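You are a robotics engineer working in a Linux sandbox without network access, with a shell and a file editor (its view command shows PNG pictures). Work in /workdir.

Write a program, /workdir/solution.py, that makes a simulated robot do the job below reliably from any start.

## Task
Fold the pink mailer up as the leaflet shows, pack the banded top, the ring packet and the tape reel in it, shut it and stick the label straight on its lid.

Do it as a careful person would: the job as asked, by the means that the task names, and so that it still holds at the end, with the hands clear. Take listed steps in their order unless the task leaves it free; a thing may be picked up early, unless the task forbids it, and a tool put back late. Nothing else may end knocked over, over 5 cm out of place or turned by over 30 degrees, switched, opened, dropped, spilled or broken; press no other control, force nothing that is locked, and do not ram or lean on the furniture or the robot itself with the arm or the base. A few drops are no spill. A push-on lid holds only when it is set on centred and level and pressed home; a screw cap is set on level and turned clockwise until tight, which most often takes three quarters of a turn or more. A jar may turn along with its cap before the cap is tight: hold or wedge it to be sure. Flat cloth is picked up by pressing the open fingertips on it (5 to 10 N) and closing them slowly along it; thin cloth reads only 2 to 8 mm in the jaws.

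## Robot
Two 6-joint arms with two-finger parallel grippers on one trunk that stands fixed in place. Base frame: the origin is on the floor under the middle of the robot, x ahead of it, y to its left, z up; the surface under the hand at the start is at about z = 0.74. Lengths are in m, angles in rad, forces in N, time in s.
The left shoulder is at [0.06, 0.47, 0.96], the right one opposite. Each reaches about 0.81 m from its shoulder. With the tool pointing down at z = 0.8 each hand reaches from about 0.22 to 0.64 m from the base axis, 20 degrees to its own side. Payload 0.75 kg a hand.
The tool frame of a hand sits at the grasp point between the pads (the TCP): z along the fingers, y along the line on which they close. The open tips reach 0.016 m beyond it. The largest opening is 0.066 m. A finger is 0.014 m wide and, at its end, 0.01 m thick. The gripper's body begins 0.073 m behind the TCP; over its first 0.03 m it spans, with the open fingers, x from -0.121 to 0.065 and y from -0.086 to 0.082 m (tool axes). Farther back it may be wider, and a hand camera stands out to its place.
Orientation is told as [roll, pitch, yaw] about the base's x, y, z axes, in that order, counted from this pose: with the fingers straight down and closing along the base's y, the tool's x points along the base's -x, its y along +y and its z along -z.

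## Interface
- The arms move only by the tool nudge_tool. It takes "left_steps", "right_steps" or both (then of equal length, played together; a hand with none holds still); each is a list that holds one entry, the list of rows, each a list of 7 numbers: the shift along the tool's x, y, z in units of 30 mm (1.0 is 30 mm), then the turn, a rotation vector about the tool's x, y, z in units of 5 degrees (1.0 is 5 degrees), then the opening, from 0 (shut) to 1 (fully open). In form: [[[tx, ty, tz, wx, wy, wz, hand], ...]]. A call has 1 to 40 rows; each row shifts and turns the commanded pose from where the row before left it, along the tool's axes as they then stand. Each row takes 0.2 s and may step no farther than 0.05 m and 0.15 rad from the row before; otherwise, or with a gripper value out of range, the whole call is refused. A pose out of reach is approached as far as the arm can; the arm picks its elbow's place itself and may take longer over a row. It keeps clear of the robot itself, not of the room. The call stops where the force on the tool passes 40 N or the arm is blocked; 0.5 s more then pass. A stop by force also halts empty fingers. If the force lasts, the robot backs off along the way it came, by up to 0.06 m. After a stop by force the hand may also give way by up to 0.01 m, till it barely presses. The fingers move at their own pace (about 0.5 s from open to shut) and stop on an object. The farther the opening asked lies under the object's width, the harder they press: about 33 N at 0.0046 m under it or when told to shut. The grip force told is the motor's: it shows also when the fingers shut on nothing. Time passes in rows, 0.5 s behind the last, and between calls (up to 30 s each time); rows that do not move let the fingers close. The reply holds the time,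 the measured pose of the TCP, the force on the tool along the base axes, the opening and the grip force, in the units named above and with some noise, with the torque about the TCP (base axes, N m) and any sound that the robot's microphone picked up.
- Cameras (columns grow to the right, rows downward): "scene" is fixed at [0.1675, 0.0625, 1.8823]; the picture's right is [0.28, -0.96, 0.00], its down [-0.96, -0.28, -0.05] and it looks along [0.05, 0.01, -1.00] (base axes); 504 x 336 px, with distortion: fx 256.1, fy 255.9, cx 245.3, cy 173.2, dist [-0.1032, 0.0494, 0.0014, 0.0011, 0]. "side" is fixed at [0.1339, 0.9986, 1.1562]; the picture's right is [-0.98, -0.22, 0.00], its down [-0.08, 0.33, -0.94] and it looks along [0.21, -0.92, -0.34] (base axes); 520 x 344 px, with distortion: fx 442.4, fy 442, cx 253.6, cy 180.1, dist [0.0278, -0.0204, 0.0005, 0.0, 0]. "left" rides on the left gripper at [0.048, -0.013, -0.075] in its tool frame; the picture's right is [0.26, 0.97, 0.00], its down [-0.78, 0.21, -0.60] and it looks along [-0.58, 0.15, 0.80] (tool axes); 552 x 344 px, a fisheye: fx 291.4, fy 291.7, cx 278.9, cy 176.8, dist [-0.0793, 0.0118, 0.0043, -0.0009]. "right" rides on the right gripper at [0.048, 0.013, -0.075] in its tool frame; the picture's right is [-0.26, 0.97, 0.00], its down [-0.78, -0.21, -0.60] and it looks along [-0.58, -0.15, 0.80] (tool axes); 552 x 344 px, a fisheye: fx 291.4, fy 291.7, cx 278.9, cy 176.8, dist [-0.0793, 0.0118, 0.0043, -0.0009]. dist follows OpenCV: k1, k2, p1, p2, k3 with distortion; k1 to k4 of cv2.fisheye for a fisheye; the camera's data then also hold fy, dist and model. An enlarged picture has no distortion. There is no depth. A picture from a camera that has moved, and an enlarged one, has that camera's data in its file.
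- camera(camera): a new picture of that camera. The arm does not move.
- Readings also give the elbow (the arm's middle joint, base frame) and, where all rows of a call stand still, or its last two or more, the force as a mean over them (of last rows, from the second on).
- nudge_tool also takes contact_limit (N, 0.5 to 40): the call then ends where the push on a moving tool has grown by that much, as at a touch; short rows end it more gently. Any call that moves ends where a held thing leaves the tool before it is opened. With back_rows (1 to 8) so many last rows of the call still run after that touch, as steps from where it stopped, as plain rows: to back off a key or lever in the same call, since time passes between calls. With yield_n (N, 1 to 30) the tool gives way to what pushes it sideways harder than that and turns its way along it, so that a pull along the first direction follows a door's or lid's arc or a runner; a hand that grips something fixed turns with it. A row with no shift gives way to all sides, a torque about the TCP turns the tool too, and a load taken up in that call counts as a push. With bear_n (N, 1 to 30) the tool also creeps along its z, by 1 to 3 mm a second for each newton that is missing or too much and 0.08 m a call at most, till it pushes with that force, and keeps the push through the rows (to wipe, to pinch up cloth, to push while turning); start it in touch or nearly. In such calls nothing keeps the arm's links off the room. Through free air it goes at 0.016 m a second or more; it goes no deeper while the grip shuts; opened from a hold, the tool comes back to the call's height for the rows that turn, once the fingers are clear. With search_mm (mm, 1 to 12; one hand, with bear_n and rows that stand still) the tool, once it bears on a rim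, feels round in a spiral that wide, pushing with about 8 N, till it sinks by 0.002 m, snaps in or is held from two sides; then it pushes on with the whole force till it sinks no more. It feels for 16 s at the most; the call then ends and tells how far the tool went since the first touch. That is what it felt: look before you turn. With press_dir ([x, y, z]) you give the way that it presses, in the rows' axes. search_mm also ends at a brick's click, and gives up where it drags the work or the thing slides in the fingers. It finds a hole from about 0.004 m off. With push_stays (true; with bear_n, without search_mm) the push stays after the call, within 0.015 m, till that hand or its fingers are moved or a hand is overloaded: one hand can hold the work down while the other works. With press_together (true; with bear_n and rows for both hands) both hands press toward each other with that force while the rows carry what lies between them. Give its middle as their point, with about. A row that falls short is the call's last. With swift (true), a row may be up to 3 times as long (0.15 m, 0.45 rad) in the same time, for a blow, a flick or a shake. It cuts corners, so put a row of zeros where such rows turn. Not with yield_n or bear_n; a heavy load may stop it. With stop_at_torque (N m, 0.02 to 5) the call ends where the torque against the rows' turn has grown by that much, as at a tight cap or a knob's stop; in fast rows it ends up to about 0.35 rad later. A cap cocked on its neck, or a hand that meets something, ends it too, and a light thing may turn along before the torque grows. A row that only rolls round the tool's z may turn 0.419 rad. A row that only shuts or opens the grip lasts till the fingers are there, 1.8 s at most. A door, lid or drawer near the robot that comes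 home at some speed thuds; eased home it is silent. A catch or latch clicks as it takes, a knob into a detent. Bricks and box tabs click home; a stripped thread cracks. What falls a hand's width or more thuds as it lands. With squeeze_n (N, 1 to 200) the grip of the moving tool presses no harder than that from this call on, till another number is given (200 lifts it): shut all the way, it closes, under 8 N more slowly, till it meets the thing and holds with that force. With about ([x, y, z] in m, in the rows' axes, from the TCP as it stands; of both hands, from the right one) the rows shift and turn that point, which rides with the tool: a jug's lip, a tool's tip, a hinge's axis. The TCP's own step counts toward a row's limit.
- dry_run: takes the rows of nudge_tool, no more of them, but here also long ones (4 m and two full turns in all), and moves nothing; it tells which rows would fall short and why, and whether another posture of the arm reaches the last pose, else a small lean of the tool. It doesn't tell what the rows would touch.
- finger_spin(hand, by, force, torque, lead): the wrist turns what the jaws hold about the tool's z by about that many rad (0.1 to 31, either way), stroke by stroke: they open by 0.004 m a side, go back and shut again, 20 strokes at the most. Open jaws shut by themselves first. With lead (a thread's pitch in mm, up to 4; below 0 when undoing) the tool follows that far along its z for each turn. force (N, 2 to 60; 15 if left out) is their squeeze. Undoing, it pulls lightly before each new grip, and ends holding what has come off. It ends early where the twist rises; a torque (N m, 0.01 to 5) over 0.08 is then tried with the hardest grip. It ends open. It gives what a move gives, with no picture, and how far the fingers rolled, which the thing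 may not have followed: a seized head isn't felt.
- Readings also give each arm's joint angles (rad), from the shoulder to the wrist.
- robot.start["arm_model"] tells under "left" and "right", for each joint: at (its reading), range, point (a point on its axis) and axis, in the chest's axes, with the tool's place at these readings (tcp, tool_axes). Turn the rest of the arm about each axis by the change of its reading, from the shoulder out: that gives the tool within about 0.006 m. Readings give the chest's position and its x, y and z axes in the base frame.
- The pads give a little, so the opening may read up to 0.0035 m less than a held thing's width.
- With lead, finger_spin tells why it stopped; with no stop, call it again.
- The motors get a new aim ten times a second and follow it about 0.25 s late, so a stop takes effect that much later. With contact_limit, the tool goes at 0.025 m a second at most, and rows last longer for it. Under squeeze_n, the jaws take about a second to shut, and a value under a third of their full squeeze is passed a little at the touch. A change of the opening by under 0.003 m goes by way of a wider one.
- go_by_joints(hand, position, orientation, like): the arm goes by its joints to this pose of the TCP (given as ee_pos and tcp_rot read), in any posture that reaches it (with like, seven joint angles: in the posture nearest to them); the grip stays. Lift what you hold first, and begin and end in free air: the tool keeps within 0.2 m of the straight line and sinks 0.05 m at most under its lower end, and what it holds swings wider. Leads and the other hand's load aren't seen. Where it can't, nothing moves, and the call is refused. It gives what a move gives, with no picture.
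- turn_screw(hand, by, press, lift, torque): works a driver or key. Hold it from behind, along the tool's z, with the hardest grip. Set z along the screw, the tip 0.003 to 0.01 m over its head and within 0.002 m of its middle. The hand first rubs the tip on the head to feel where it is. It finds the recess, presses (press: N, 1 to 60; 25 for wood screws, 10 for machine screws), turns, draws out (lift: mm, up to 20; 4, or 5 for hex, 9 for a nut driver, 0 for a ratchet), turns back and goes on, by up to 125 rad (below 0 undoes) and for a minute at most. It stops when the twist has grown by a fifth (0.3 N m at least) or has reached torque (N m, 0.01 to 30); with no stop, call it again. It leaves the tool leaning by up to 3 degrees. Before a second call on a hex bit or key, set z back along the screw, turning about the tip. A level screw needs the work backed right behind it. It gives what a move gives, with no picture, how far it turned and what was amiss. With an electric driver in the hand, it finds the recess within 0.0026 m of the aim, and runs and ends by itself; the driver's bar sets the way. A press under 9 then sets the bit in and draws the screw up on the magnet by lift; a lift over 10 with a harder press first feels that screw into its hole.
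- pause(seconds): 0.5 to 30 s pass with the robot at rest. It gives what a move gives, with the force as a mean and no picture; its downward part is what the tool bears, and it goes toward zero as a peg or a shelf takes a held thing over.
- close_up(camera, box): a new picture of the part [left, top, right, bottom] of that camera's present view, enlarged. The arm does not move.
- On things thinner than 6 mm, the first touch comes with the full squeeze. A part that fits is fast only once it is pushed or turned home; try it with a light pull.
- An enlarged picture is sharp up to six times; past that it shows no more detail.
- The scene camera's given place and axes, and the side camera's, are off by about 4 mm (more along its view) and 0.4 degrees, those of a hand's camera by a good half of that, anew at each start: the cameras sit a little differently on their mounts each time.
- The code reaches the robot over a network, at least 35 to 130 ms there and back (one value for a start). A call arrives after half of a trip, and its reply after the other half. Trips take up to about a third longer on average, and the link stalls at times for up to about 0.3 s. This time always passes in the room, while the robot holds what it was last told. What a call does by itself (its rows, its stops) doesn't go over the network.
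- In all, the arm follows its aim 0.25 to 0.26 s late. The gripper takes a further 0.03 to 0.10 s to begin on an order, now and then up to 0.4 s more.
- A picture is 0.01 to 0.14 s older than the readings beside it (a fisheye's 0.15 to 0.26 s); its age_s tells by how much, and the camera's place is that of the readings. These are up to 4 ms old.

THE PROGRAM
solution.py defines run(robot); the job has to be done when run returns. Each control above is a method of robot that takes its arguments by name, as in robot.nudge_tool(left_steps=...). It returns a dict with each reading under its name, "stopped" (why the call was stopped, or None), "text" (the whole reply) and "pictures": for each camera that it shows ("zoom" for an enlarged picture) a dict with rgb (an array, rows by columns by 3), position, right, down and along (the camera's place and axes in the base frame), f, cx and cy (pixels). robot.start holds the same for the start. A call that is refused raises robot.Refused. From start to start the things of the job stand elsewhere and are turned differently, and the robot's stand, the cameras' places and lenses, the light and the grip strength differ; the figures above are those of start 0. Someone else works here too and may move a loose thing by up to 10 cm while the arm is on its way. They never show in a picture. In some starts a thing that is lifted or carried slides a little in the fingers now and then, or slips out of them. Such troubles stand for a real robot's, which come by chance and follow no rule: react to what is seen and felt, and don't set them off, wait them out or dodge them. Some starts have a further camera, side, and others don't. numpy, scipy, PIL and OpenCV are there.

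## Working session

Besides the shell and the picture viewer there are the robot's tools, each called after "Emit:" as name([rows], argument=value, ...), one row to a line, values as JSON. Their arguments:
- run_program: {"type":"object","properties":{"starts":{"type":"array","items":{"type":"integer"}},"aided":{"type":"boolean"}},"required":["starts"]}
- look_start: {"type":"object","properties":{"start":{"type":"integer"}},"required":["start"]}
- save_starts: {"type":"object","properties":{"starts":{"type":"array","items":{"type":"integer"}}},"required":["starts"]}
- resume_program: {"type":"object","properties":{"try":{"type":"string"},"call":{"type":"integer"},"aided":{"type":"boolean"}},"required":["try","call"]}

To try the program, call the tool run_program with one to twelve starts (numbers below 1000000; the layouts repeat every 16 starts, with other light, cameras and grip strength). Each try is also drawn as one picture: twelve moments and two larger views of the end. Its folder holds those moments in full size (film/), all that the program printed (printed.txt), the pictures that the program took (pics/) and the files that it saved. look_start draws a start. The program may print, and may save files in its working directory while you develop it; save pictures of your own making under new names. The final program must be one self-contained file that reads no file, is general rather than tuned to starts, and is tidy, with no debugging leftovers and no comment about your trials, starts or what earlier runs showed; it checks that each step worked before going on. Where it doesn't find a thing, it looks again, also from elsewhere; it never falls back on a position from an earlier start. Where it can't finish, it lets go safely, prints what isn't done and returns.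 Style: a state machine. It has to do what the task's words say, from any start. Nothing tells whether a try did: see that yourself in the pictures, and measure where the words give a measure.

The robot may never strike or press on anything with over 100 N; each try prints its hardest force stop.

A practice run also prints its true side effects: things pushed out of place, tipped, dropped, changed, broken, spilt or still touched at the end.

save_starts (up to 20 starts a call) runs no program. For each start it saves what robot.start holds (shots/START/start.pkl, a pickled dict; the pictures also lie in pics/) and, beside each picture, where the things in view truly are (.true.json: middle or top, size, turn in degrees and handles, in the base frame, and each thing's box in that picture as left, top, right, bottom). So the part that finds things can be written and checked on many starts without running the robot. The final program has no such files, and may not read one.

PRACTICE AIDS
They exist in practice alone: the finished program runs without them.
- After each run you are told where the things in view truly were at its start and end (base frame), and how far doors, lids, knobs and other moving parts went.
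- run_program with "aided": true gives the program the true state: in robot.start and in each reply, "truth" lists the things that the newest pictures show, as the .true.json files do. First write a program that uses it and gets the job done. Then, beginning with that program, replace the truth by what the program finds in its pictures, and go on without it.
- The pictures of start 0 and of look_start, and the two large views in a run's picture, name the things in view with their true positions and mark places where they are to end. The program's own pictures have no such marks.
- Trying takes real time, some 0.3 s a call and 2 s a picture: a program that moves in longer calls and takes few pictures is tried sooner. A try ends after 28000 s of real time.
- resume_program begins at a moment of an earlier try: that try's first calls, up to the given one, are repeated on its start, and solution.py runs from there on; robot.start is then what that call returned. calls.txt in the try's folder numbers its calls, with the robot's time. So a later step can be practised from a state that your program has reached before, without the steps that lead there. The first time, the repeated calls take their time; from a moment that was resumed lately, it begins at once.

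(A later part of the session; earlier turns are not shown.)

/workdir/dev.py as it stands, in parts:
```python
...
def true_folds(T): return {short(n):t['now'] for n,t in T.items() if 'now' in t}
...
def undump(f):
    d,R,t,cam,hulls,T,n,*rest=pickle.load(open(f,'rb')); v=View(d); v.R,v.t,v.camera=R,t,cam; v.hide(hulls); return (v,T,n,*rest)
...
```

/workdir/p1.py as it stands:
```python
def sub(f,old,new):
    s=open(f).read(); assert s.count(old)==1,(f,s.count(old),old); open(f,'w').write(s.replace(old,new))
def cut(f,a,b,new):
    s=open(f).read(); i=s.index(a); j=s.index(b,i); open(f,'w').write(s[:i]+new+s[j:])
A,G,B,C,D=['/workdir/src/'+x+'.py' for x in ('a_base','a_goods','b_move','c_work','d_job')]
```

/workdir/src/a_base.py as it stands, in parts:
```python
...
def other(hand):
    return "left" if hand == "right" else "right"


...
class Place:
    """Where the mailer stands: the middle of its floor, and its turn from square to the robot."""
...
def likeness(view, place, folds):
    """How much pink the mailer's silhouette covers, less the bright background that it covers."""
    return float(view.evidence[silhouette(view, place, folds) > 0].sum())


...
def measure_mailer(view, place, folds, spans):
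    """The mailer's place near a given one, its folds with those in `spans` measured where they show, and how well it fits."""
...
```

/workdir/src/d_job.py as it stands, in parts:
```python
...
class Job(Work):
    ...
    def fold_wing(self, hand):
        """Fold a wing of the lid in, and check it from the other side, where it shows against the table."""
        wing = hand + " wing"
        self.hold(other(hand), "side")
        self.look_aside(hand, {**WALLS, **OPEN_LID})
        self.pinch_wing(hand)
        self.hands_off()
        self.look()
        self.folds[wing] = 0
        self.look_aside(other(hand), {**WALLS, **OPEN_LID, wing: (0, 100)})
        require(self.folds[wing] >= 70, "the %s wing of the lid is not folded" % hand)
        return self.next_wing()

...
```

View /workdir/v/a.png

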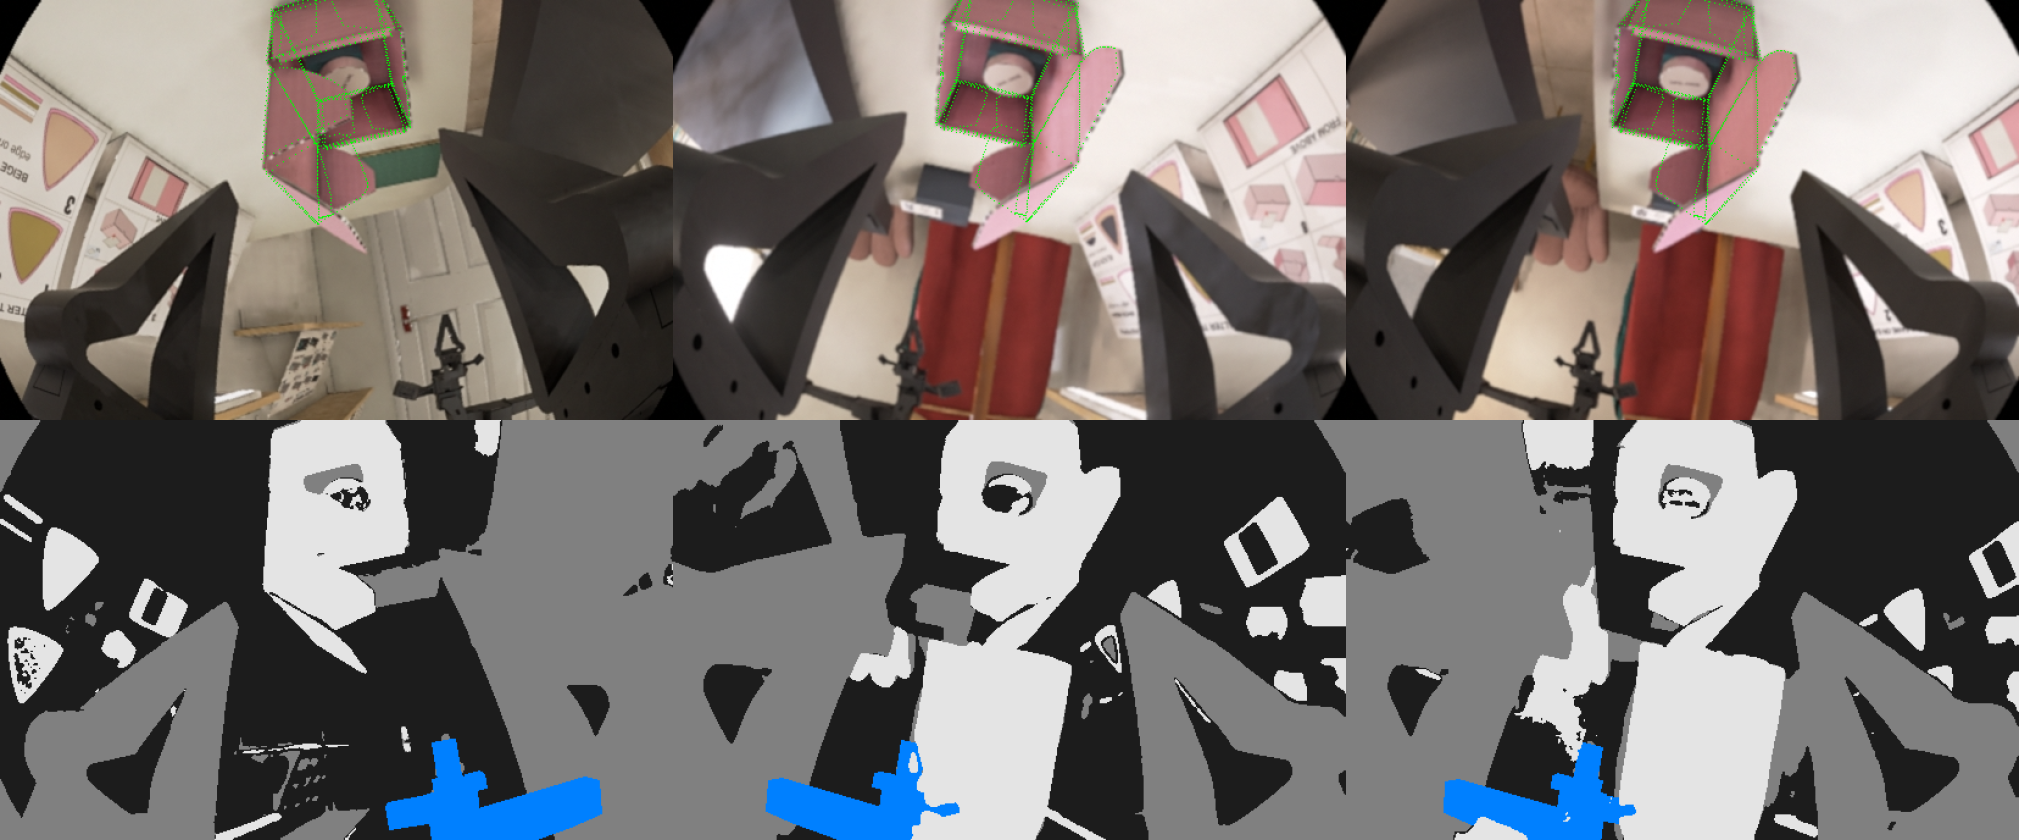

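```bash
cd /workdir; cat > t20.py <<'E'
from dev import *
from multiprocessing import Pool
def one(f):
    v,T,n,px,folds,spans=undump(f)
    if 'tuck' not in spans or folds.get('lid',0)>40 or folds.get('tuck',0)<30: return None
    w=other(v.camera)+' wing'; tf=true_folds(T)
    folds={**folds,'tuck':53,w:0}
    for h in HANDS:
        if h==v.camera: folds[h+' wing']=88*(tf.get(h+' wing',0)>40)
    spans={w:(0,100),**{k:s for k,s in spans.items() if k!=w}}
    p,fo,fit=measure_mailer(v,Place(*px),folds,spans)
    k=(v.data["f"] * MM / np.linalg.norm(v.t - p.origin)) ** 2
    L=np.array([likeness(v,p,{**fo,w:x}) for x in (0,30,60,90)])/k
    return '%s %s %.2f W%d (true %s) Tk%d (%d) %s'%(f[5:-10],v.camera[0],fit,fo[w],round(tf.get(w,-99)),fo['tuck'],tf['tuck'],np.round(L-L[0]))
with Pool(2) as P:
    for r in P.map(one,sorted(glob.glob('runs/095*/v*_aside.pkl'))):
        if r: print(r)
E
python t20.py
```

```text
095_start35/v332 r 0.98 W0 (true -3) Tk53 (54) [   0.  -78. -137. -202.]
095_start35/v337 r 0.96 W0 (true -3) Tk52 (54) [   0.  -66. -128. -209.]
095_start35/v349 l 0.86 W88 (true 161) Tk54 (53) [   0. 1063. 2052. 2605.]
095_start35/v358 l 0.92 W84 (true 90) Tk51 (53) [   0. 1118. 2140. 2650.]
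095_start35/v370 r 0.97 W89 (true 91) Tk52 (53) [   0. 1036. 1922. 2677.]
095_start35/v385 l 0.91 W88 (true 90) Tk51 (53) [   0. 1177. 2163. 2693.]
095_start35/v399 r 0.97 W97 (true 99) Tk53 (53) [   0.  929. 1703. 2430.]
095_start35/v413 l 0.92 W89 (true 90) Tk51 (53) [   0. 1161. 2124. 2662.]
095_start35/v425 r 0.98 W97 (true 100) Tk52 (52) [   0.  917. 1685. 2419.]
095_start35/v439 l 0.92 W89 (true 90) Tk50 (52) [   0. 1185. 2136. 2694.]
095_start35/v451 r 0.96 W97 (true 100) Tk51 (52) [   0.  927. 1726. 2469.]
095_start36/v359 r 0.96 W0 (true 0) Tk53 (54) [   0. -141. -159. -181.]
095_start36/v364 r 0.96 W0 (true 0) Tk53 (54) [   0. -155. -180. -193.]
095_start36/v379 l 0.91 W83 (true 86) Tk53 (53) [   0.  926. 1937. 2461.]
095_start36/v388 l 0.90 W81 (true 86) Tk50 (53) [   0. 1087. 2098. 2568.]
095_start36/v401 r 0.96 W89 (true 91) Tk52 (53) [   0. 1022. 1942. 2718.]
095_start36/v419 l 0.93 W81 (true 86) Tk51 (53) [   0. 1144. 2158. 2647.]
095_start36/v432 r 0.98 W94 (true 96) Tk52 (53) [   0.  883. 1720. 2534.]
095_start36/v437 l 0.91 W82 (true 86) Tk51 (53) [   0. 1033. 2058. 2554.]
095_start39/v331 r 0.97 W0 (true -4) Tk51 (52) [   0.  -35.  -90. -144.]
095_start39/v336 r 0.96 W0 (true -4) Tk50 (52) [   0.  -21.  -95. -168.]
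095_start39/v351 l 0.87 W83 (true 157) Tk52 (51) [   0.  960. 1928. 2532.]
095_start39/v366 r 0.96 W0 (true -4) Tk52 (51) [   0. -114. -163. -186.]
095_start39/v378 l 0.87 W87 (true 161) Tk51 (51) [   0.  942. 1863. 2631.]
095_start39/v392 r 0.97 W0 (true -4) Tk52 (51) [   0. -112. -157. -186.]
095_start39/v406 l 0.87 W88 (true 161) Tk51 (50) [   0.  935. 1851. 2646.]
095_start39/v420 r 0.97 W0 (true -3) Tk50 (50) [   0. -183. -228. -266.]
095_start39/v432 l 0.86 W91 (true 164) Tk50 (50) [   0.  911. 1793. 2635.]
095_start40/v368 r 0.97 W0 (true -1) Tk52 (53) [   0.  -47. -108. -178.]
095_start40/v373 r 0.97 W0 (true -1) Tk52 (53) [   0.  -43. -112. -178.]
095_start40/v385 l 0.86 W87 (true 158) Tk53 (52) [   0. 1060. 2055. 2625.]
095_start40/v404 r 0.97 W0 (true -1) Tk51 (52) [   0.  -75. -136. -199.]
095_start40/v418 l 0.87 W90 (true 162) Tk53 (52) [   0. 1051. 2013. 2661.]
095_start40/v438 r 0.97 W0 (true -1) Tk51 (52) [   0.  -70. -130. -189.]
095_start40/v450 l 0.87 W93 (true 96) Tk53 (52) [   0. 1092. 2027. 2617.]
095_start40/v469 r 0.97 W0 (true -1) Tk51 (52) [   0. -112. -182. -253.]
095_start40/v486 l 0.86 W94 (true 164) Tk52 (52) [   0. 1069. 1992. 2604.]
095_start41/v341 r 0.97 W1 (true 1) Tk52 (53) [   0. -184. -256. -315.]
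095_start41/v346 r 0.97 W1 (true 1) Tk52 (53) [   0. -166. -226. -267.]
095_start41/v358 l 0.87 W85 (true 89) Tk53 (52) [   0. 1090. 2073. 2661.]
095_start41/v372 r 0.97 W0 (true -1) Tk51 (52) [   0. -349. -414. -449.]
095_start41/v385 l 0.86 W90 (true 94) Tk52 (52) [   0. 1076. 2032. 2659.]
095_start41/v401 r 0.97 W0 (true -1) Tk50 (52) [   0. -289. -353. -388.]
095_start41/v413 l 0.86 W90 (true 94) Tk52 (51) [   0. 1084. 2040. 2677.]
095_start41/v427 r 0.97 W0 (true -1) Tk50 (51) [   0. -306. -366. -398.]
095_start41/v439 l 0.85 W92 (true 96) Tk51 (51) [   0. 1089. 2034. 2637.]
095_start43/v333 r 0.96 W0 (true -2) Tk53 (53) [  0.   0. -36. -67.]
095_start43/v338 r 0.96 W0 (true -2) Tk53 (53) [   0.  -11.  -49. -100.]
095_start43/v352 l 0.88 W85 (true 88) Tk54 (53) [   0. 1102. 2070. 2585.]
095_start43/v362 l 0.84 W87 (true 88) Tk48 (53) [   0. 1179. 2143. 2666.]
095_start43/v374 r 0.98 W93 (true 92) Tk52 (52) [   0.  961. 1820. 2569.]
095_start43/v392 l 0.83 W85 (true 88) Tk48 (52) [   0. 1157. 2129. 2686.]
095_start43/v404 r 0.97 W98 (true 97) Tk52 (52) [   0.  859. 1601. 2362.]
095_start43/v420 l 0.92 W86 (true 88) Tk50 (52) [   0. 1115. 2147. 2696.]
095_start43/v433 r 0.97 W98 (true 98) Tk52 (52) [   0.  836. 1559. 2312.]
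095_start43/v447 l 0.84 W85 (true 88) Tk47 (52) [   0. 1146. 2107. 2685.]
095_start43/v459 r 0.97 W98 (true 98) Tk51 (52) [   0.  834. 1626. 2369.]
```

```bash
cd /workdir; python - <<'E'
from p1 import *
sub(D,"{**WALLS, **OPEN_LID, wing: (0, 100)}","{wing: (0, 100), **WALLS, **OPEN_LID}")
E
grep "pinch_flap\|lift_edge" runs/095_start34/trace.txt | head -n 42 | cut -c1-170; grep edge runs/095_start34/notes.txt; echo; grep "pinch_flap\|lift_edge" runs/095_start35/trace.txt | head -n 24 | cut -c1-170
```

```text
70 t112 >pinch_flap<lift_walls: L(-214,-19,95) e(216,-26,-195) F(1,1,4) w0 R(-1,-15,6) e(-2,0,0) F(3,-3,20) w0 |  | box(3,-4,1) y0.4 t0 
71 t114 lift_edge<pinch_flap: L(-213,-22,12) e(-2,0,-1) F(-3,-2,2) w56 R(-1,-15,6) e(-2,0,0) F(3,-3,22) w0 |  | box(3,-4,1) y0.4 t0 
72 t114 lift_edge<pinch_flap: L(-212,-22,11) e(-1,0,-2) F(-5,-4,2) w56 R(-1,-15,6) e(-2,0,0) F(4,-2,21) w0 |  | box(3,-4,1) y0.4 t0 
73 t115 lift_edge<pinch_flap: L(-212,-22,11) e(-1,0,-1) F(0,0,-5) w56 R(-1,-15,6) e(-2,0,0) F(4,-3,20) w0 |  | box(3,-4,1) y0.4 t0 
74 t119 lift_edge<pinch_flap: L(-197,-25,14) e(7,-3,1) F(1,1,-5) w56 R(-1,-15,6) e(-2,0,0) F(4,-2,20) w0 |  | box(3,-4,1) y0.4 t0 
75 t121 lift_edge<pinch_flap: L(-219,-21,27) e(0,1,0) F(4,4,-6) w56 R(-1,-15,6) e(-2,0,0) F(5,-1,21) w0 |  | box(3,-4,1) y0.4 t0 
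76 t122 lift_edge<pinch_flap: L(-213,-23,11) e(-2,-1,-2) F(-5,-3,3) w56 R(-1,-15,6) e(-2,0,0) F(4,-2,20) w0 |  | box(3,-4,1) y0.4 t0 
77 t123 lift_edge<pinch_flap: L(-211,-22,12) e(0,0,-1) F(-1,-1,-4) w56 R(-1,-15,6) e(-2,0,0) F(3,-3,20) w0 |  | box(3,-4,1) y0.4 t0 
78 t127 lift_edge<pinch_flap: L(-204,-23,12) e(0,-1,-1) F(-1,4,-5) w58 R(-1,-15,6) e(-2,0,0) F(4,-2,21) w0 | LI5 LT5 | box(3,-4,1) y0.4 t0 
79 t128 lift_edge<pinch_flap: L(-220,-21,28) e(-1,1,0) F(5,4,-5) w56 R(-1,-15,6) e(-2,0,0) F(4,-1,20) w0 |  | box(3,-4,1) y0.4 t0 
80 t129 lift_edge<pinch_flap: L(-213,-23,11) e(-2,-1,-1) F(-4,-4,2) w56 R(-1,-15,6) e(-2,0,0) F(4,-3,20) w0 |  | box(3,-4,1) y0.4 t0 
81 t130 lift_edge<pinch_flap: L(-211,-21,12) e(0,1,0) F(-3,-3,0) w56 R(-1,-15,6) e(-2,0,0) F(4,-2,21) w0 |  | box(3,-4,1) y0.4 t0 
82 t134 lift_edge<pinch_flap: L(-203,-21,16) e(0,1,-2) F(-6,2,-6) w58 R(-1,-15,6) e(-2,0,0) F(5,-2,21) w0 | LI6 LT6 | box(3,-4,1) y0.4 t0 
83 t137 lift_edge<pinch_flap: L(-220,-21,28) e(-1,1,0) F(2,2,3) w56 R(-1,-15,6) e(-2,0,0) F(3,-2,20) w0 |  | box(3,-4,1) y0.4 t0 
84 t138 pinch_flap<lift_walls: L(-212,-20,13) e(-1,2,0) F(1,1,3) w53 R(-1,-15,6) e(-2,0,0) F(4,-2,21) w0 |  | box(3,-4,1) y0.4 t0 
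85 t140 pinch_flap<lift_walls: L(-163,-20,68) e(-1,2,0) F(4,4,-4) w53 R(-1,-15,6) e(-2,0,0) F(3,-2,20) w0 |  | box(3,-4,1) y0.4 t0 
86 t143 pinch_flap<lift_walls: L(-186,-19,52) e(-2,3,-1) F(0,1,2) w0 R(-1,-15,6) e(-2,0,0) F(3,-2,20) w0 |  | box(3,-4,1) y0.4 t0 
107 t171 >pinch_flap<lift_walls: L(-213,-19,96) e(215,-22,-190) F(1,1,3) w13 R(0,-14,6) e(-1,1,0) F(4,-2,18) w0 |  | box(3,-4,1) y-0.4 t0 
108 t173 lift_edge<pinch_flap: L(-212,-23,11) e(-1,-1,-1) F(-5,-3,3) w56 R(0,-14,6) e(-1,1,0) F(5,-2,19) w0 |  | box(3,-4,1) y-0.4 t0 
109 t174 lift_edge<pinch_flap: L(-210,-22,12) e(1,0,0) F(-4,-2,-1) w56 R(0,-14,6) e(-1,1,0) F(5,-3,19) w0 |  | box(3,-4,1) y-0.4 t0 
110 t178 lift_edge<pinch_flap: L(-204,-23,12) e(0,-1,-1) F(-2,3,-5) w57 R(0,-14,6) e(-1,1,0) F(4,-2,20) w0 | LI4 LT5 | box(3,-4,1) y-0.4 t0 
111 t179 lift_edge<pinch_flap: L(-220,-21,27) e(-1,1,-1) F(4,3,-6) w56 R(0,-14,6) e(-1,1,0) F(5,-4,20) w0 | LI3 LT4 | box(3,-4,1) y-0.4 t0 
112 t180 lift_edge<pinch_flap: L(-213,-24,12) e(-2,-2,-1) F(-5,-3,4) w56 R(0,-14,6) e(-1,1,0) F(4,-3,19) w0 | LI3 LT4 | box(3,-3,1) y-0.4 t0 
113 t181 lift_edge<pinch_flap: L(-210,-21,12) e(1,1,0) F(-4,-3,3) w56 R(0,-14,6) e(-1,1,0) F(5,-2,19) w0 | LI3 LT4 | box(3,-3,1) y-0.4 t0 
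114 t185 lift_edge<pinch_flap: L(-201,-24,17) e(2,-2,-1) F(-6,-1,-5) w57 R(0,-14,7) e(-2,2,1) F(4,-4,20) w0 | LI9 LT11 | box(3,-3,1) y-0.4 t0 
115 t188 lift_edge<pinch_flap: L(-218,-22,28) e(0,0,1) F(1,1,3) w56 R(0,-14,7) e(-2,2,1) F(4,-4,19) w0 | LT3 | box(3,-3,1) y-0.4 t0 
116 t189 pinch_flap<lift_walls: L(-212,-21,14) e(-1,1,0) F(1,1,3) w53 R(0,-14,7) e(-2,2,1) F(5,-2,19) w0 | LT3 | box(3,-3,1) y-0.4 t0 
117 t192 pinch_flap<lift_walls: L(-163,-21,69) e(-1,1,1) F(5,5,-4) w53 R(0,-14,7) e(-2,2,1) F(5,-4,18) w0 | LT3 | box(3,-3,1) y-0.4 t0 
118 t194 pinch_flap<lift_walls: L(-185,-21,52) e(-1,1,-1) F(2,1,3) w0 R(0,-14,7) e(-2,1,1) F(5,-3,19) w0 | LT3 | box(3,-3,1) y-0.4 t0 
137 t221 >pinch_flap<lift_walls: L(-214,-19,95) e(213,-19,-191) F(1,1,2) w13 R(1,-15,6) e(0,0,0) F(5,-3,21) w0 | LT3 | box(3,-4,1) y-0.2 t0 
138 t222 lift_edge<pinch_flap: L(-213,-23,12) e(-2,-1,-1) F(-5,-3,2) w56 R(0,-14,6) e(-1,1,0) F(5,-2,20) w0 | LT3 | box(3,-4,1) y-0.2 t0 
139 t223 lift_edge<pinch_flap: L(-211,-21,11) e(0,1,-1) F(-5,-4,2) w56 R(0,-14,6) e(-1,1,0) F(6,-3,21) w0 | LT3 | box(3,-4,1) y-0.2 t0 
140 t227 lift_edge<pinch_flap: L(-203,-23,13) e(1,-1,0) F(-2,4,-5) w57 R(0,-14,6) e(0,1,0) F(5,-3,22) w0 | LI6 LT7 | box(4,-4,1) y-0.2 t0 
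141 t229 lift_edge<pinch_flap: L(-221,-23,26) e(-3,-1,-1) F(4,3,-5) w56 R(0,-14,6) e(-1,1,0) F(4,-3,21) w0 | LI4 LT5 | box(4,-4,1) y-0.2 t0 
142 t230 lift_edge<pinch_flap: L(-212,-23,12) e(-1,-1,0) F(-5,-3,4) w56 R(0,-14,6) e(-1,1,0) F(5,-3,20) w0 | LI4 LT5 | box(3,-4,1) y-0.2 t0 
143 t231 lift_edge<pinch_flap: L(-211,-22,11) e(0,0,-1) F(-5,-4,4) w56 R(0,-14,6) e(-1,1,0) F(5,-3,21) w0 | LI4 LT5 | box(3,-4,1) y-0.2 t0 
144 t235 lift_edge<pinch_flap: L(-200,-23,18) e(3,-1,-1) F(-5,0,-5) w57 R(0,-14,6) e(-1,1,0) F(6,-3,22) w0 | LI10 LT12 | box(3,-4,1) y-0.2 t0 
145 t238 lift_edge<pinch_flap: L(-219,-22,28) e(0,0,1) F(1,0,4) w56 R(0,-14,6) e(-1,1,0) F(5,-2,21) w0 | LT4 | box(3,-4,1) y-0.2 t0 
146 t239 pinch_flap<lift_walls: L(-212,-21,14) e(-1,1,1) F(2,1,4) w53 R(0,-14,6) e(-1,1,0) F(5,-3,20) w0 | LT4 | box(3,-4,1) y-0.2 t0 
147 t241 pinch_flap<lift_walls: L(-163,-21,68) e(-2,1,0) F(4,4,-4) w53 R(0,-14,6) e(-1,1,0) F(5,-2,21) w0 | LI4 LT6 | box(3,-4,1) y-0.2 t0 
148 t244 pinch_flap<lift_walls: L(-184,-22,52) e(0,0,-1) F(1,2,2) w0 R(0,-14,6) e(-1,1,0) F(5,-3,20) w0 | LI4 LT6 | box(3,-4,1) y-0.2 t0 
166 t270 >pinch_flap<lift_walls: L(-213,-19,95) e(212,-17,-190) F(1,0,3) w13 R(0,-16,6) e(-1,0,0) F(5,-2,21) w0 | LI3 LT5 | box(3,-4,1) y0.0 t0 
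  edge left False False

70 t110 >pinch_flap<lift_walls: L(-213,-19,95) e(195,19,-196) F(2,1,3) w0 R(-1,-15,7) e(-2,1,1) F(8,-5,20) w0 |  | box(0,-6,1) y-0.2 t0 
71 t112 lift_edge<pinch_flap: L(-212,-23,11) e(-1,-1,-1) F(-4,-4,3) w56 R(-1,-15,7) e(-2,1,1) F(8,-5,21) w0 |  | box(0,-6,1) y-0.2 t0 
72 t113 lift_edge<pinch_flap: L(-210,-21,12) e(0,1,0) F(-1,-3,-1) w56 R(-1,-15,7) e(-2,1,1) F(9,-5,20) w0 |  | box(0,-6,1) y-0.2 t0 
73 t117 lift_edge<pinch_flap: L(-206,-20,11) e(-2,2,-2) F(-5,5,-6) w57 R(0,-15,5) e(-1,0,-1) F(9,-5,21) w0 |  | box(0,-6,1) y-0.2 t0 
74 t118 lift_edge<pinch_flap: L(-218,-22,26) e(1,0,-1) F(4,6,-5) w56 R(0,-15,5) e(-1,0,-1) F(6,-2,20) w0 |  | box(0,-6,1) y-0.2 t0 
75 t119 lift_edge<pinch_flap: L(-212,-22,12) e(-1,0,-1) F(-3,-5,3) w56 R(0,-15,6) e(-1,0,0) F(5,-1,20) w0 |  | box(0,-6,1) y-0.2 t0 
76 t123 lift_edge<pinch_flap: L(-204,-21,17) e(-1,1,-1) F(-9,0,-5) w57 R(0,-14,7) e(-1,2,1) F(5,-1,20) w0 | LI6 LT6 | box(0,-6,1) y-0.2 t0 
77 t126 lift_edge<pinch_flap: L(-218,-21,28) e(1,1,1) F(1,1,3) w56 R(-1,-15,6) e(-1,0,0) F(4,-3,20) w0 | LI7 LT4 | box(0,-6,1) y-0.2 t0 
78 t127 pinch_flap<lift_walls: L(-210,-21,14) e(1,1,1) F(2,2,3) w53 R(-1,-15,6) e(-1,0,0) F(4,-2,21) w0 | LI7 LT4 | box(0,-6,1) y-0.2 t0 
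79 t129 pinch_flap<lift_walls: L(-166,-21,66) e(-4,1,-2) F(2,3,-4) w53 R(0,-14,6) e(-1,1,0) F(4,-1,20) w0 | LI27 LO10 LT21 | box(0,-6,1) y-0.2 t0 
80 t132 pinch_flap<lift_walls: L(-183,-23,53) e(1,-1,-1) F(1,0,2) w2 R(-2,-15,6) e(-3,0,0) F(2,-1,17) w0 | LI30 LO11 LT21 | box(-4,-7,1) y-0.2 t0 
191 t414 >pinch_flap<raise_side: L(-217,-24,93) e(202,89,-198) F(-4,-6,2) w66 R(142,0,5) e(-2,1,-1) F(0,0,17) w66 | LI13 LT7 RBE81 RFE88 | box(1,-6,2) y-0.9 t0 
192 t416 pinch_flap<raise_side: L(-211,-22,13) e(0,0,0) F(0,2,3) w53 R(142,0,5) e(-2,1,-1) F(0,-1,16) w66 | LFE94 LI13 LT7 RBE81 RFE88 | box(1,-6,2) y-0.9 t0 
193 t419 pinch_flap<raise_side: L(-164,-21,67) e(-3,1,-1) F(2,5,-5) w53 R(142,0,5) e(-2,1,-1) F(0,0,16) w66 | LBE87 LFE94 LI29 LO10 LT20 RBE81 RFE88 | box(1,-6,2) y-0.9 t
194 t422 pinch_flap<raise_side: L(-181,-24,52) e(2,-2,-1) F(2,3,3) w2 R(141,0,5) e(-2,1,-1) F(-1,0,15) w66 | LBE87 LFE94 LI34 LO7 LT20 RBE81 RFE88 | box(0,-7,2) y-0.9 t1 
223 t484 >pinch_flap<raise_side: L(-76,-13,80) e(0,1,0) F(0,1,20) w48 R(217,-23,94) e(-249,36,-197) F(4,-5,2) w66 | B84 F84 LBE89 LFE89 LI88 LO90 LT92 | box(-1,-6,2) y-0.
224 t486 lift_edge<pinch_flap: L(-76,-13,80) e(0,1,0) F(0,0,19) w48 R(211,-21,12) e(1,1,0) F(5,-4,3) w56 | F84 LBE89 LFE89 LI88 LO90 LT92 | box(-1,-6,2) y-0.3 t0 
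225 t490 lift_edge<pinch_flap: L(-76,-13,80) e(0,1,0) F(-1,1,20) w48 R(202,-22,12) e(-2,0,-1) F(1,5,-5) w57 | F84 LBE91 LFE91 LI88 LO90 LT92 | box(-2,-5,1) y-0.3 t0 
226 t492 lift_edge<pinch_flap: L(-76,-13,80) e(0,1,0) F(-1,0,21) w48 R(219,-21,27) e(0,1,0) F(-6,3,-4) w56 | F84 LBE91 LFE91 LI88 LO90 LT92 | box(-2,-5,1) y-0.3 t0 
227 t492 lift_edge<pinch_flap: L(-76,-13,80) e(0,1,0) F(-1,0,20) w48 R(210,-22,12) e(-1,0,0) F(4,-4,2) w56 | F84 LBE91 LFE91 LI88 LO90 LT92 | box(-2,-5,1) y-0.3 t0 
228 t496 lift_edge<pinch_flap: L(-76,-13,80) e(0,1,0) F(-1,1,21) w48 R(201,-22,18) e(-2,0,0) F(5,0,-4) w57 | F84 LBE91 LFE91 LI88 LO90 LT92 RI6 RT6 | box(-3,-5,1) y-0.3 t
229 t499 lift_edge<pinch_flap: L(-76,-13,80) e(-1,1,0) F(-1,-1,20) w48 R(219,-22,27) e(0,0,0) F(-1,2,3) w56 | F84 LBE91 LFE91 LI88 LO90 LT92 RI3 RT6 | box(-3,-5,1) y-0.3 
230 t500 pinch_flap<raise_side: L(-76,-13,80) e(-1,1,0) F(-2,0,21) w48 R(211,-21,13) e(1,1,-1) F(-2,2,3) w53 | F84 LBE91 LFE91 LI88 LO90 LT92 RI3 RT6 | box(-3,-5,1) y-0.3
231 t503 pinch_flap<raise_side: L(-76,-13,80) e(-1,1,0) F(-2,-1,21) w48 R(165,-19,68) e(3,3,-1) F(-2,5,-4) w53 | LBE91 LFE91 LI88 LO90 LT92 RFE88 RI16 RO14 RT22 | box(-3,
```

```bash
cd /workdir; ls runs/095_start34/ck* runs/095_start46/ck*raise* runs/095_start32/ck*raise* runs/095_start36/ck*raise*; for s in 32 33 35 36 37 39 40 41 43 46 47; do echo "## $s"; grep "pinch_flap\|lift_edge" runs/095_start$s/trace.txt | awk '/lift_edge/{p=$0; next} /pinch_flap/{ if(p!="" && $0 !~ />pinch/){ n=split(p,a,"|"); print $1, $3, a[2]}; p=""}' | sed 's/[LR][BF]E[-0-9]* //g; s/[BF][0-9][0-9] //g' ; done 2>&1 | cut -c1-100
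```

```text
runs/095_start32/ck189_raise_side.pkl
runs/095_start32/ck220_raise_side.pkl
runs/095_start32/ck247_raise_side.pkl
runs/095_start32/ck274_raise_side.pkl
runs/095_start34/ck000_survey.pkl
runs/095_start34/ck044_make_room.pkl
runs/095_start34/ck049_square_up.pkl
runs/095_start34/ck061_lift_walls.pkl
runs/095_start34/ck097_square_up.pkl
runs/095_start34/ck098_lift_walls.pkl
runs/095_start34/ck128_square_up.pkl
runs/095_start34/ck129_lift_walls.pkl
runs/095_start34/ck158_square_up.pkl
runs/095_start34/ck159_lift_walls.pkl
runs/095_start36/ck182_raise_side.pkl
runs/095_start36/ck211_raise_side.pkl
runs/095_start36/ck237_raise_side.pkl
runs/095_start46/ck198_raise_side.pkl
runs/095_start46/ck227_raise_side.pkl
runs/095_start46/ck260_raise_side.pkl
runs/095_start46/ck289_raise_side.pkl
runs/095_start46/ck320_raise_side.pkl
## 32
78 pinch_flap<lift_walls:  LI7 LT4 
234 pinch_flap<raise_side:  LI96 LO90 LT83 RT5 
262 pinch_flap<raise_side:  LI96 LO90 LT84 RT5 
288 pinch_flap<raise_side:  LI91 LO90 LT88 RT6 
## 33
83 pinch_flap<lift_walls:  LT5 
## 35
78 pinch_flap<lift_walls:  LI7 LT4 
230 pinch_flap<raise_side:  LI88 LO90 LT92 RI3 RT6 
## 36
78 pinch_flap<lift_walls:  LI4 LT6 
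224 pinch_flap<raise_side:  LI100 LO90 LT79 RT4 
263 pinch_flap<raise_side:  LI98 LO90 LT81 RT5 
## 37
72 pinch_flap<lift_walls:  LI3 LT6 
232 pinch_flap<raise_side:  LI100 LO90 LT79 RI11 
## 39
77 pinch_flap<lift_walls:  LI3 LT6 
229 pinch_flap<raise_side:  LI94 LO90 LT85 RT6 
## 40
82 pinch_flap<lift_walls:  LI4 LT6 
254 pinch_flap<raise_side:  LI96 LO90 LT83 RI7 RT6 
## 41
78 pinch_flap<lift_walls:  LI4 LT6 
227 pinch_flap<raise_side:  LI98 LO90 LT82 RI3 RT6 
## 43
82 pinch_flap<lift_walls:  LI4 LT6 
235 pinch_flap<raise_side:  LI89 LO90 LT90 RI4 RT6 
## 46
87 pinch_flap<lift_walls:  LT6 
247 pinch_flap<raise_side:  LI89 LO90 LT90 RT4 
277 pinch_flap<raise_side:  LI88 LO90 LT91 RT4 
## 47
77 pinch_flap<lift_walls:  LT4 
224 pinch_flap<raise_side:  LI98 LO90 LT81 RI5 RT6 
```

```bash
cd /workdir; sed -n '/pack 1/,$p' runs/095_start32/notes.txt | head -n 24 | cut -c1-170; awk '$1>=335 && $1<=364' runs/095_start32/trace.txt | cut -c1-150; grep -n "" runs/095_start32/calls.txt | sed -n '358,363p' | cut -c1-400; for r in 095_start40 ; do grep -B2 -A1 REFUSED runs/$r/notes.txt | cut -c1-150; grep "^35[5-9] \|^47[4-8] " runs/$r/trace.txt | cut -c1-140; done; grep -l REFUSED runs/09[1-5]*/notes.txt
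```

```text
== [335] t684 pack 1
  [337] look (-3,0,0) 0.94 B83 || LBE89 LFE89 LI89 LO90 LT91 | box(-3,5,1) y0.2 t0
  find ring packet left [0.307 0.483 3.072] [0.309, 0.486, 0.748]
  find ring packet left [0.366 0.039 0.017] [0.372, 0.043, 0.768]
== [354] t721 pack 2
  [356] look (3,-3,0) 0.94 B83 || LBE89 LFE89 LI89 LO90 LT91 | box(-3,5,1) y0.1 t0
  [359] REFUSED go_by_joints it found no way there; nothing moved
  [362] REFUSED go_by_joints it found no way there; nothing moved
  [362] TROUBLE Refusal('it found no way there; nothing moved') pick:516<lay_in:552<pack:184
       | LBE89 LFE89 LI89 LO90 LT91 | box(-3,5,1) y0.1 t0
== [365] t734 pack 2
  [366] look (0,0,0) 0.94 B83 || LBE89 LFE89 LI89 LO90 LT91 | box(-3,5,1) y0.0 t0
  [369] REFUSED go_by_joints it found no way there; nothing moved
  [372] REFUSED go_by_joints it found no way there; nothing moved
  [372] TROUBLE Refusal('it found no way there; nothing moved') pick:516<lay_in:552<pack:184
       | LBE89 LFE89 LI89 LO90 LT91 | box(-3,5,1) y0.0 t0
== [375] t745 pack 2
  [376] look (0,0,0) 0.94 B83 || LBE89 LFE89 LI89 LO90 LT91 | box(-3,5,1) y0.1 t0
  [379] REFUSED go_by_joints it found no way there; nothing moved
  [382] REFUSED go_by_joints it found no way there; nothing moved
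  [382] TROUBLE Refusal('it found no way there; nothing moved') pick:516<lay_in:552<pack:184
       | LBE89 LFE89 LI89 LO90 LT91 | box(-3,5,1) y0.1 t0
== [385] t755 pack 2
  [386] look (0,0,0) 0.94 B83 || LBE89 LFE89 LI89 LO90 LT91 | box(-3,5,1) y0.1 t0
335 t684 lay_in<pack: L(-198,-40,144) e(2,0,-1) F(6,4,-2) w58 | F83 LBE89 LFE89 LI89 LO90 LT91 | box(-3,2,1) y0.1 t0 top(-4,17,11) y-88 t0 packet(-443
336 t686 >park<hands_off:  | LBE89 LFE89 LI89 LO90 LT91 | box(-3,2,1) y0.1 t0 
338 t688 >table_views<search_good:  |  | box(-3,5,1) y0.2 t0 
340 t690 >pick<lay_in: L(-438,-28,102) e(143,159,-209) F(0,1,3) w58 | LBE89 LFE89 LI89 LO90 LT91 | box(-3,5,1) y0.2 t0 top(-4,20,11) y-88 t0 packet(-4
342 t693 pick<lay_in: L(-440,-45,41) e(0,0,1) F(1,2,4) w55 | LBE89 LFE89 LI89 LO90 LT91 | box(-3,5,1) y0.2 t0 top(-4,20,11) y-88 t0 packet(-443,-43,8)
343 t694 pick<lay_in: L(-441,-44,12) e(0,0,0) F(-1,0,3) w55 | LBE89 LFE89 LI89 LO90 LT91 | box(-3,5,1) y0.2 t0 top(-4,20,11) y-88 t0 packet(-443,-43,8
344 t696 pick<lay_in: L(-441,-45,11) e(0,0,-1) F(0,-1,2) w40 | LBE89 LFE89 LI89 LO90 LT91 | box(-3,5,1) y0.2 t0 top(-4,20,11) y-88 t0 packet(-443,-43,
345 t699 pick<lay_in: L(-441,-46,144) e(-1,-2,-1) F(0,0,-6) w40 | LBE89 LFE89 LI89 LO90 LT91 | box(-3,5,1) y0.2 t0 top(-4,20,11) y-88 t0 packet(-443,-
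346 t707 lay_in<pack: L(-109,-30,137) e(-1,-2,3) F(-7,-4,-1) w40 | B83 F83 LBE89 LFE89 LI89 LO90 LT91 | box(-3,5,1) y0.2 t0 top(-4,20,11) y-88 t0 pack
347 t709 lay_in<pack: L(-1,-16,122) e(-1,-1,0) F(-8,-4,-1) w40 | B83 F83 LFE89 LI89 LT91 RI97 RT82 | box(-3,5,1) y0.2 t0 top(-4,20,11) y-88 t0 packet(
348 t710 lay_in<pack: L(1,-16,123) e(1,-1,0) F(-3,-2,1) w40 | B83 F83 LFE89 LI89 LT91 RFE89 RI97 RT82 | box(-3,5,1) y0.2 t0 top(-4,20,11) y-88 t0 pack
349 t711 lay_in<pack: L(1,-16,123) e(1,-1,0) F(3,1,1) w40 | B83 F83 LFE89 LI89 LT91 RFE89 RI97 RT82 | box(-3,5,1) y0.2 t0 top(-4,20,11) y-88 t0 packet
350 t712 lay_in<pack: L(1,-16,122) e(1,-1,0) F(8,4,-1) w40 | B83 F83 LFE89 LI89 LT91 RFE89 RI97 RT82 | box(-3,5,1) y0.2 t0 top(-4,20,11) y-88 t0 packe
351 t714 lay_in<pack: L(4,6,32) e(4,0,7) F(-9,-7,11) w40 | B83 F83 LI89 LO90 LT91 RBE89 RFE89 RI97 RO90 RT82 | box(-1,8,1) y0.2 t0 top(-2,23,11) y-88 
352 t718 lay_in<pack: L(0,-15,126) e(0,-1,3) F(1,1,-6) w49 | B83 F83 LFE89 LI89 LT91 RI97 RT82 | box(0,8,1) y0.2 t0 top(-1,24,11) y-88 t0 packet(0,14,
354 t721 lay_in<pack: L(-199,-38,144) e(1,2,-1) F(5,5,-1) w49 | F83 LBE89 LFE89 LI89 LO90 LT91 | box(0,8,1) y0.2 t0 top(-1,24,11) y-88 t0 packet(0,14,
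355 t724 >park<hands_off:  | LBE89 LFE89 LI89 LO90 LT91 | box(0,8,1) y0.2 t0 
357 t726 >table_views<search_good:  | RT82 | box(-3,5,1) y0.1 t0 
360 t729 >pick<lay_in:  | LBE89 LFE89 LI89 LO90 LT91 | box(-3,5,1) y0.1 t0 top(-5,21,11) y-88 t0 packet(-3,11,28) y0 t0 reel(-332,-105,17) y-98 t0 lab
361 t732 >pick<lay_in:  | LBE89 LFE89 LI89 LO90 LT91 | box(-3,5,1) y0.1 t0 top(-5,21,11) y-88 t0 packet(-3,11,28) y0 t0 reel(-332,-105,17) y-98 t0 lab
358:358 726.4 s close_up
359:359 728.8 s go_by_joints
360:360 731.5 s go_by_joints
361:361 731.7 s close_up
362:362 731.8 s close_up
363:363 734.4 s go_by_joints
  [353] look (0,-1,0) 0.89 B85 || B84 F83 LBE89 LFE89 LI88 LO90 LT92 | box(-6,-8,2) y0.4 t0
  [356] ASIDE (-4,2,0) 0.96 B83 F84 Lid0 Tk2 || B84 F83 LBE89 LFE89 LI88 LO90 LT92 | box(-5,-3,1) y-0.3 t0
  [357] REFUSED go_by_joints it found no way there; nothing moved
  [368] ASIDE (-2,1,-1) 0.98 B83 F84 Lid5 Tk52 || B85 F84 LBE89 LFE89 LI88 LO90 LT92 Lid3 Tk53 | box(-5,-3,1) y-0.7 t0
--
  [466] look (1,-1,0) 0.71 B85 || B84 F84 LBE91 LFE91 LI87 LO90 LT93 Tk52 | box(-7,-8,1) y-1.1 t0
  [469] ASIDE (-5,0,-1) 0.83 B83 F85 Lid4 Tk51 || B84 F84 LBE91 LFE91 LI87 LO90 LT93 Tk52 | box(-6,-3,1) y-0.5 t0
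  [476] REFUSED go_by_joints it found no way there; nothing moved
  [483] look (6,0,0) 0.81 B85 || LBE89 LFE89 LI87 LO90 LT93 Tk52 | box(-6,-8,1) y-0.8 t0
355 t706 look_aside<fold_tuck: L(-76,-14,81) e(-1,0,1) F(-1,-2,19) w48 R(184,-1,241) e(-1,0,0) F(3,-5,-1) w66 | B84 F83 LBE89 LFE89 LI88 LO9
358 t709 >roll_tuck<fold_tuck: L(-76,-10,80) e(-1,0,0) F(-1,-1,18) w48 | B84 F83 LBE89 LFE89 LI88 LO90 LT92 | box(-6,-3,1) y-0.6 t0 
359 t713 >roll_tuck<fold_tuck: L(-76,-10,80) e(-1,0,0) F(-1,-1,19) w48 | B84 F83 LBE89 LFE89 LI88 LO90 LT92 | box(-6,-3,1) y-0.6 t0 
474 t916 pinch_wing<fold_wing: L(-76,-10,80) e(0,0,0) F(-1,-2,23) w47 R(54,59,130) e(0,1,0) F(4,-5,1) w8 | LBE90 LFE91 LI87 LO90 LT93 RW164 
475 t918 pinch_wing<fold_wing: L(-76,-10,80) e(0,0,0) F(-1,-2,23) w47 R(190,55,176) e(0,1,1) F(-3,7,-4) w36 | B84 F84 LBE90 LFE90 LI87 LO90 
477 t922 >park<hands_off: L(-76,-10,80) e(0,0,0) F(-1,-2,24) w47 | B84 F84 LBE90 LFE90 LI87 LO90 LT93 Tk52 | box(-7,-3,1) y-0.2 t0 
478 t923 >park<hands_off: L(-76,-10,80) e(0,0,0) F(-1,-1,23) w47 | B84 F84 LBE90 LFE90 LI87 LO90 LT93 Tk52 | box(-7,-3,1) y-0.2 t0 
runs/095_start32/notes.txt
runs/095_start40/notes.txt
```

```bash
cd /workdir; for a in "40 283 300" "41 292 312"; do set -- $a; echo "## $1"; awk -v a=$2 -v b=$3 '$1>=a && $1<=b' runs/095_start$1/trace.txt | sed 's/[LR][BF]E[-0-9]* //g; s/[LR][IOT][0-9][0-9] //g; s/label.*//' | cut -c1-230; grep "find" runs/095_start$1/notes.txt; done; grep -h "find .* left" runs/095*/notes.txt | awk '{print}' | python -c "
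import sys,re
for l in sys.stdin:
    x=[float(v) for v in re.findall(r'-?\d+\.\d*',l)]
    if len(x)==6 and x[4]>0.15: print(l.split()[1], x[3:], round((x[0]-x[3])*1000), round((x[1]-x[4])*1000))
"
```

```text
## 40
283 t580 unpin<hands_off: L(-75,-11,80) e(0,0,0) F(-1,1,5) w48 | B84 F83 | box(-6,-4,1) y-0.4 t0 
284 t583 unpin<hands_off: L(-101,-12,172) e(-1,-1,1) F(1,0,-5) w48 | B84 F83 | box(-6,-4,1) y-0.4 t0 
285 t585 >park<hands_off:  | | box(-6,-4,1) y-0.4 t0 
287 t587 >table_views<search_good:  | | box(-6,-8,1) y-0.9 t0 
289 t590 >pick<lay_in: L(-310,108,102) e(286,304,-210) F(-4,-8,1) w48 | | box(-6,-8,1) y-0.9 t0 top(-327,106,17) y-84 t0 packet(-500,35,8) y124 t0 reel(-298,-38,17) y-88 t0 
291 t593 pick<lay_in: L(-320,113,40) e(0,1,0) F(1,1,3) w63 | B84 | box(-6,-8,1) y-0.9 t0 top(-320,44,17) y-94 t0 packet(-500,35,8) y124 t0 reel(-298,-38,17) y-88 t0 
292 t594 pick<lay_in: L(-320,120,28) e(0,8,16) F(-1,1,22) w62 | B84 | box(-6,-8,1) y-0.9 t0 top(-320,51,29) y-94 t30 packet(-500,35,8) y124 t0 reel(-298,-38,17) y-88 t0 
295 t596 withdraw<let_go: L(-320,122,30) e(0,1,2) F(0,2,-6) w66 | B84 | box(-6,-8,1) y-0.9 t0 
296 t598 withdraw<let_go: L(-322,117,118) e(-1,0,0) F(0,-1,-6) w66 | | box(-6,-8,1) y-0.9 t0 
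297 t600 withdraw<let_go: L(-322,119,169) e(-1,1,1) F(1,1,-4) w66 | | box(-6,-8,1) y-0.9 t0 
298 t601 >park<let_go:  | | box(-6,-8,1) y-0.9 t0 
300 t604 >table_views<search_good:  | | box(-5,-8,1) y-0.9 t0 
  find banded top left [0.475 0.35  1.676] [0.469, 0.357, 0.757]
  find banded top left [0.412 0.344 1.501] [0.406, 0.349, 0.757]
  find banded top left [0.375 0.03  1.571] [0.374, 0.034, 0.751]
  find ring packet left [0.403 0.524 2.164] [0.395, 0.529, 0.748]
  find ring packet left [0.37  0.029 0.017] [0.368, 0.032, 0.768]
  find tape reel left [0.33 0.32 0.  ] [0.325, 0.326, 0.757]
  find tape reel left [0.373 0.028 0.   ] [0.371, 0.032, 0.784]
## 41
293 t623 lay_in<pack: L(-199,-39,145) e(1,1,0) F(5,4,-1) w49 | B81 F81 | box(2,-7,1) y-0.2 t0 top(0,7,11) y-90 t0 packet(2,2,28) y-180 t0 reel(-364,71,17) y-105 t0 
294 t626 >park<hands_off:  | | box(2,-7,1) y-0.2 t0 
296 t628 >table_views<search_good:  | | box(0,-8,1) y-0.1 t0 
298 t630 >pick<lay_in: L(-355,69,101) e(236,264,-211) F(-2,-5,1) w49 | B81 | box(0,-8,1) y-0.1 t0 top(-2,6,11) y-90 t0 packet(0,1,28) y-180 t0 reel(-365,69,17) y-105 t0 
300 t633 pick<lay_in: L(-366,80,41) e(-1,1,1) F(0,1,3) w63 | B81 | box(0,-8,1) y-0.1 t0 top(-2,6,11) y-90 t0 packet(0,1,28) y-180 t0 reel(-344,125,17) y-106 t0 
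301 t634 pick<lay_in: L(-365,80,22) e(0,2,10) F(-3,-13,30) w61 | B81 | box(0,-8,1) y-0.1 t0 top(-2,6,11) y-90 t0 packet(0,1,28) y-180 t0 reel(-344,125,17) y-106 t0 
305 t636 withdraw<let_go: L(-366,79,22) e(-1,-1,0) F(1,3,-3) w66 | B81 | box(0,-8,1) y-0.1 t0 
306 t638 withdraw<let_go: L(-366,80,112) e(0,0,0) F(0,0,-5) w66 | | box(0,-8,1) y-0.1 t0 
307 t640 withdraw<let_go: L(-366,81,163) e(0,2,1) F(0,1,-5) w66 | | box(0,-8,1) y-0.1 t0 
308 t642 >park<let_go:  | | box(0,-8,1) y-0.1 t0 
310 t644 >table_views<search_good:  | | box(1,-8,1) y-0.1 t0 
312 t647 >pick<lay_in: L(-332,126,102) e(259,322,-209) F(-3,-6,2) w66 | | box(1,-8,1) y-0.1 t0 top(-1,6,11) y-90 t0 packet(1,1,28) y-180 t0 reel(-344,126,17) y-106 t0 
  find banded top left [0.435 0.523 0.244] [0.426, 0.525, 0.754]
  find banded top left [0.369 0.032 1.571] [0.362, 0.034, 0.751]
  find ring packet left [0.515 0.423 1.152] [0.505, 0.423, 0.757]
  find ring packet left [0.366 0.031 0.017] [0.359, 0.031, 0.768]
  find tape reel left [0.436 0.397 0.   ] [0.426, 0.397, 0.757]
  find tape reel left [0.493 0.374 0.   ] [0.483, 0.376, 0.757]
  find tape reel left [0.365 0.031 0.   ] [0.358, 0.031, 0.784]
banded [0.398, 0.374, 0.757] -1 -3
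ring [0.309, 0.486, 0.748] -2 -3
tape [0.263, 0.293, 0.75] -2 3
banded [0.421, 0.355, 0.757] 4 1
ring [0.439, 0.491, 0.748] 4 1
tape [0.275, 0.341, 0.757] 4 -1
banded [0.434, 0.316, 0.757] 4 0
ring [0.358, 0.332, 0.757] 4 -1
tape [0.291, 0.283, 0.757] 3 -1
banded [0.418, 0.318, 0.757] 5 -5
ring [0.347, 0.349, 0.757] 4 -4
tape [0.271, 0.314, 0.757] 4 -4
banded [0.469, 0.357, 0.757] 6 -7
banded [0.406, 0.349, 0.757] 6 -5
ring [0.395, 0.529, 0.748] 8 -5
tape [0.325, 0.326, 0.757] 5 -6
banded [0.426, 0.525, 0.754] 9 -2
ring [0.505, 0.423, 0.757] 10 0
tape [0.426, 0.397, 0.757] 10 0
tape [0.483, 0.376, 0.757] 10 -2
banded [0.537, 0.413, 0.754] 5 -2
ring [0.422, 0.336, 0.757] 5 -1
tape [0.354, 0.288, 0.757] 4 -3
tape [0.261, 0.298, 0.75] 0 0
```

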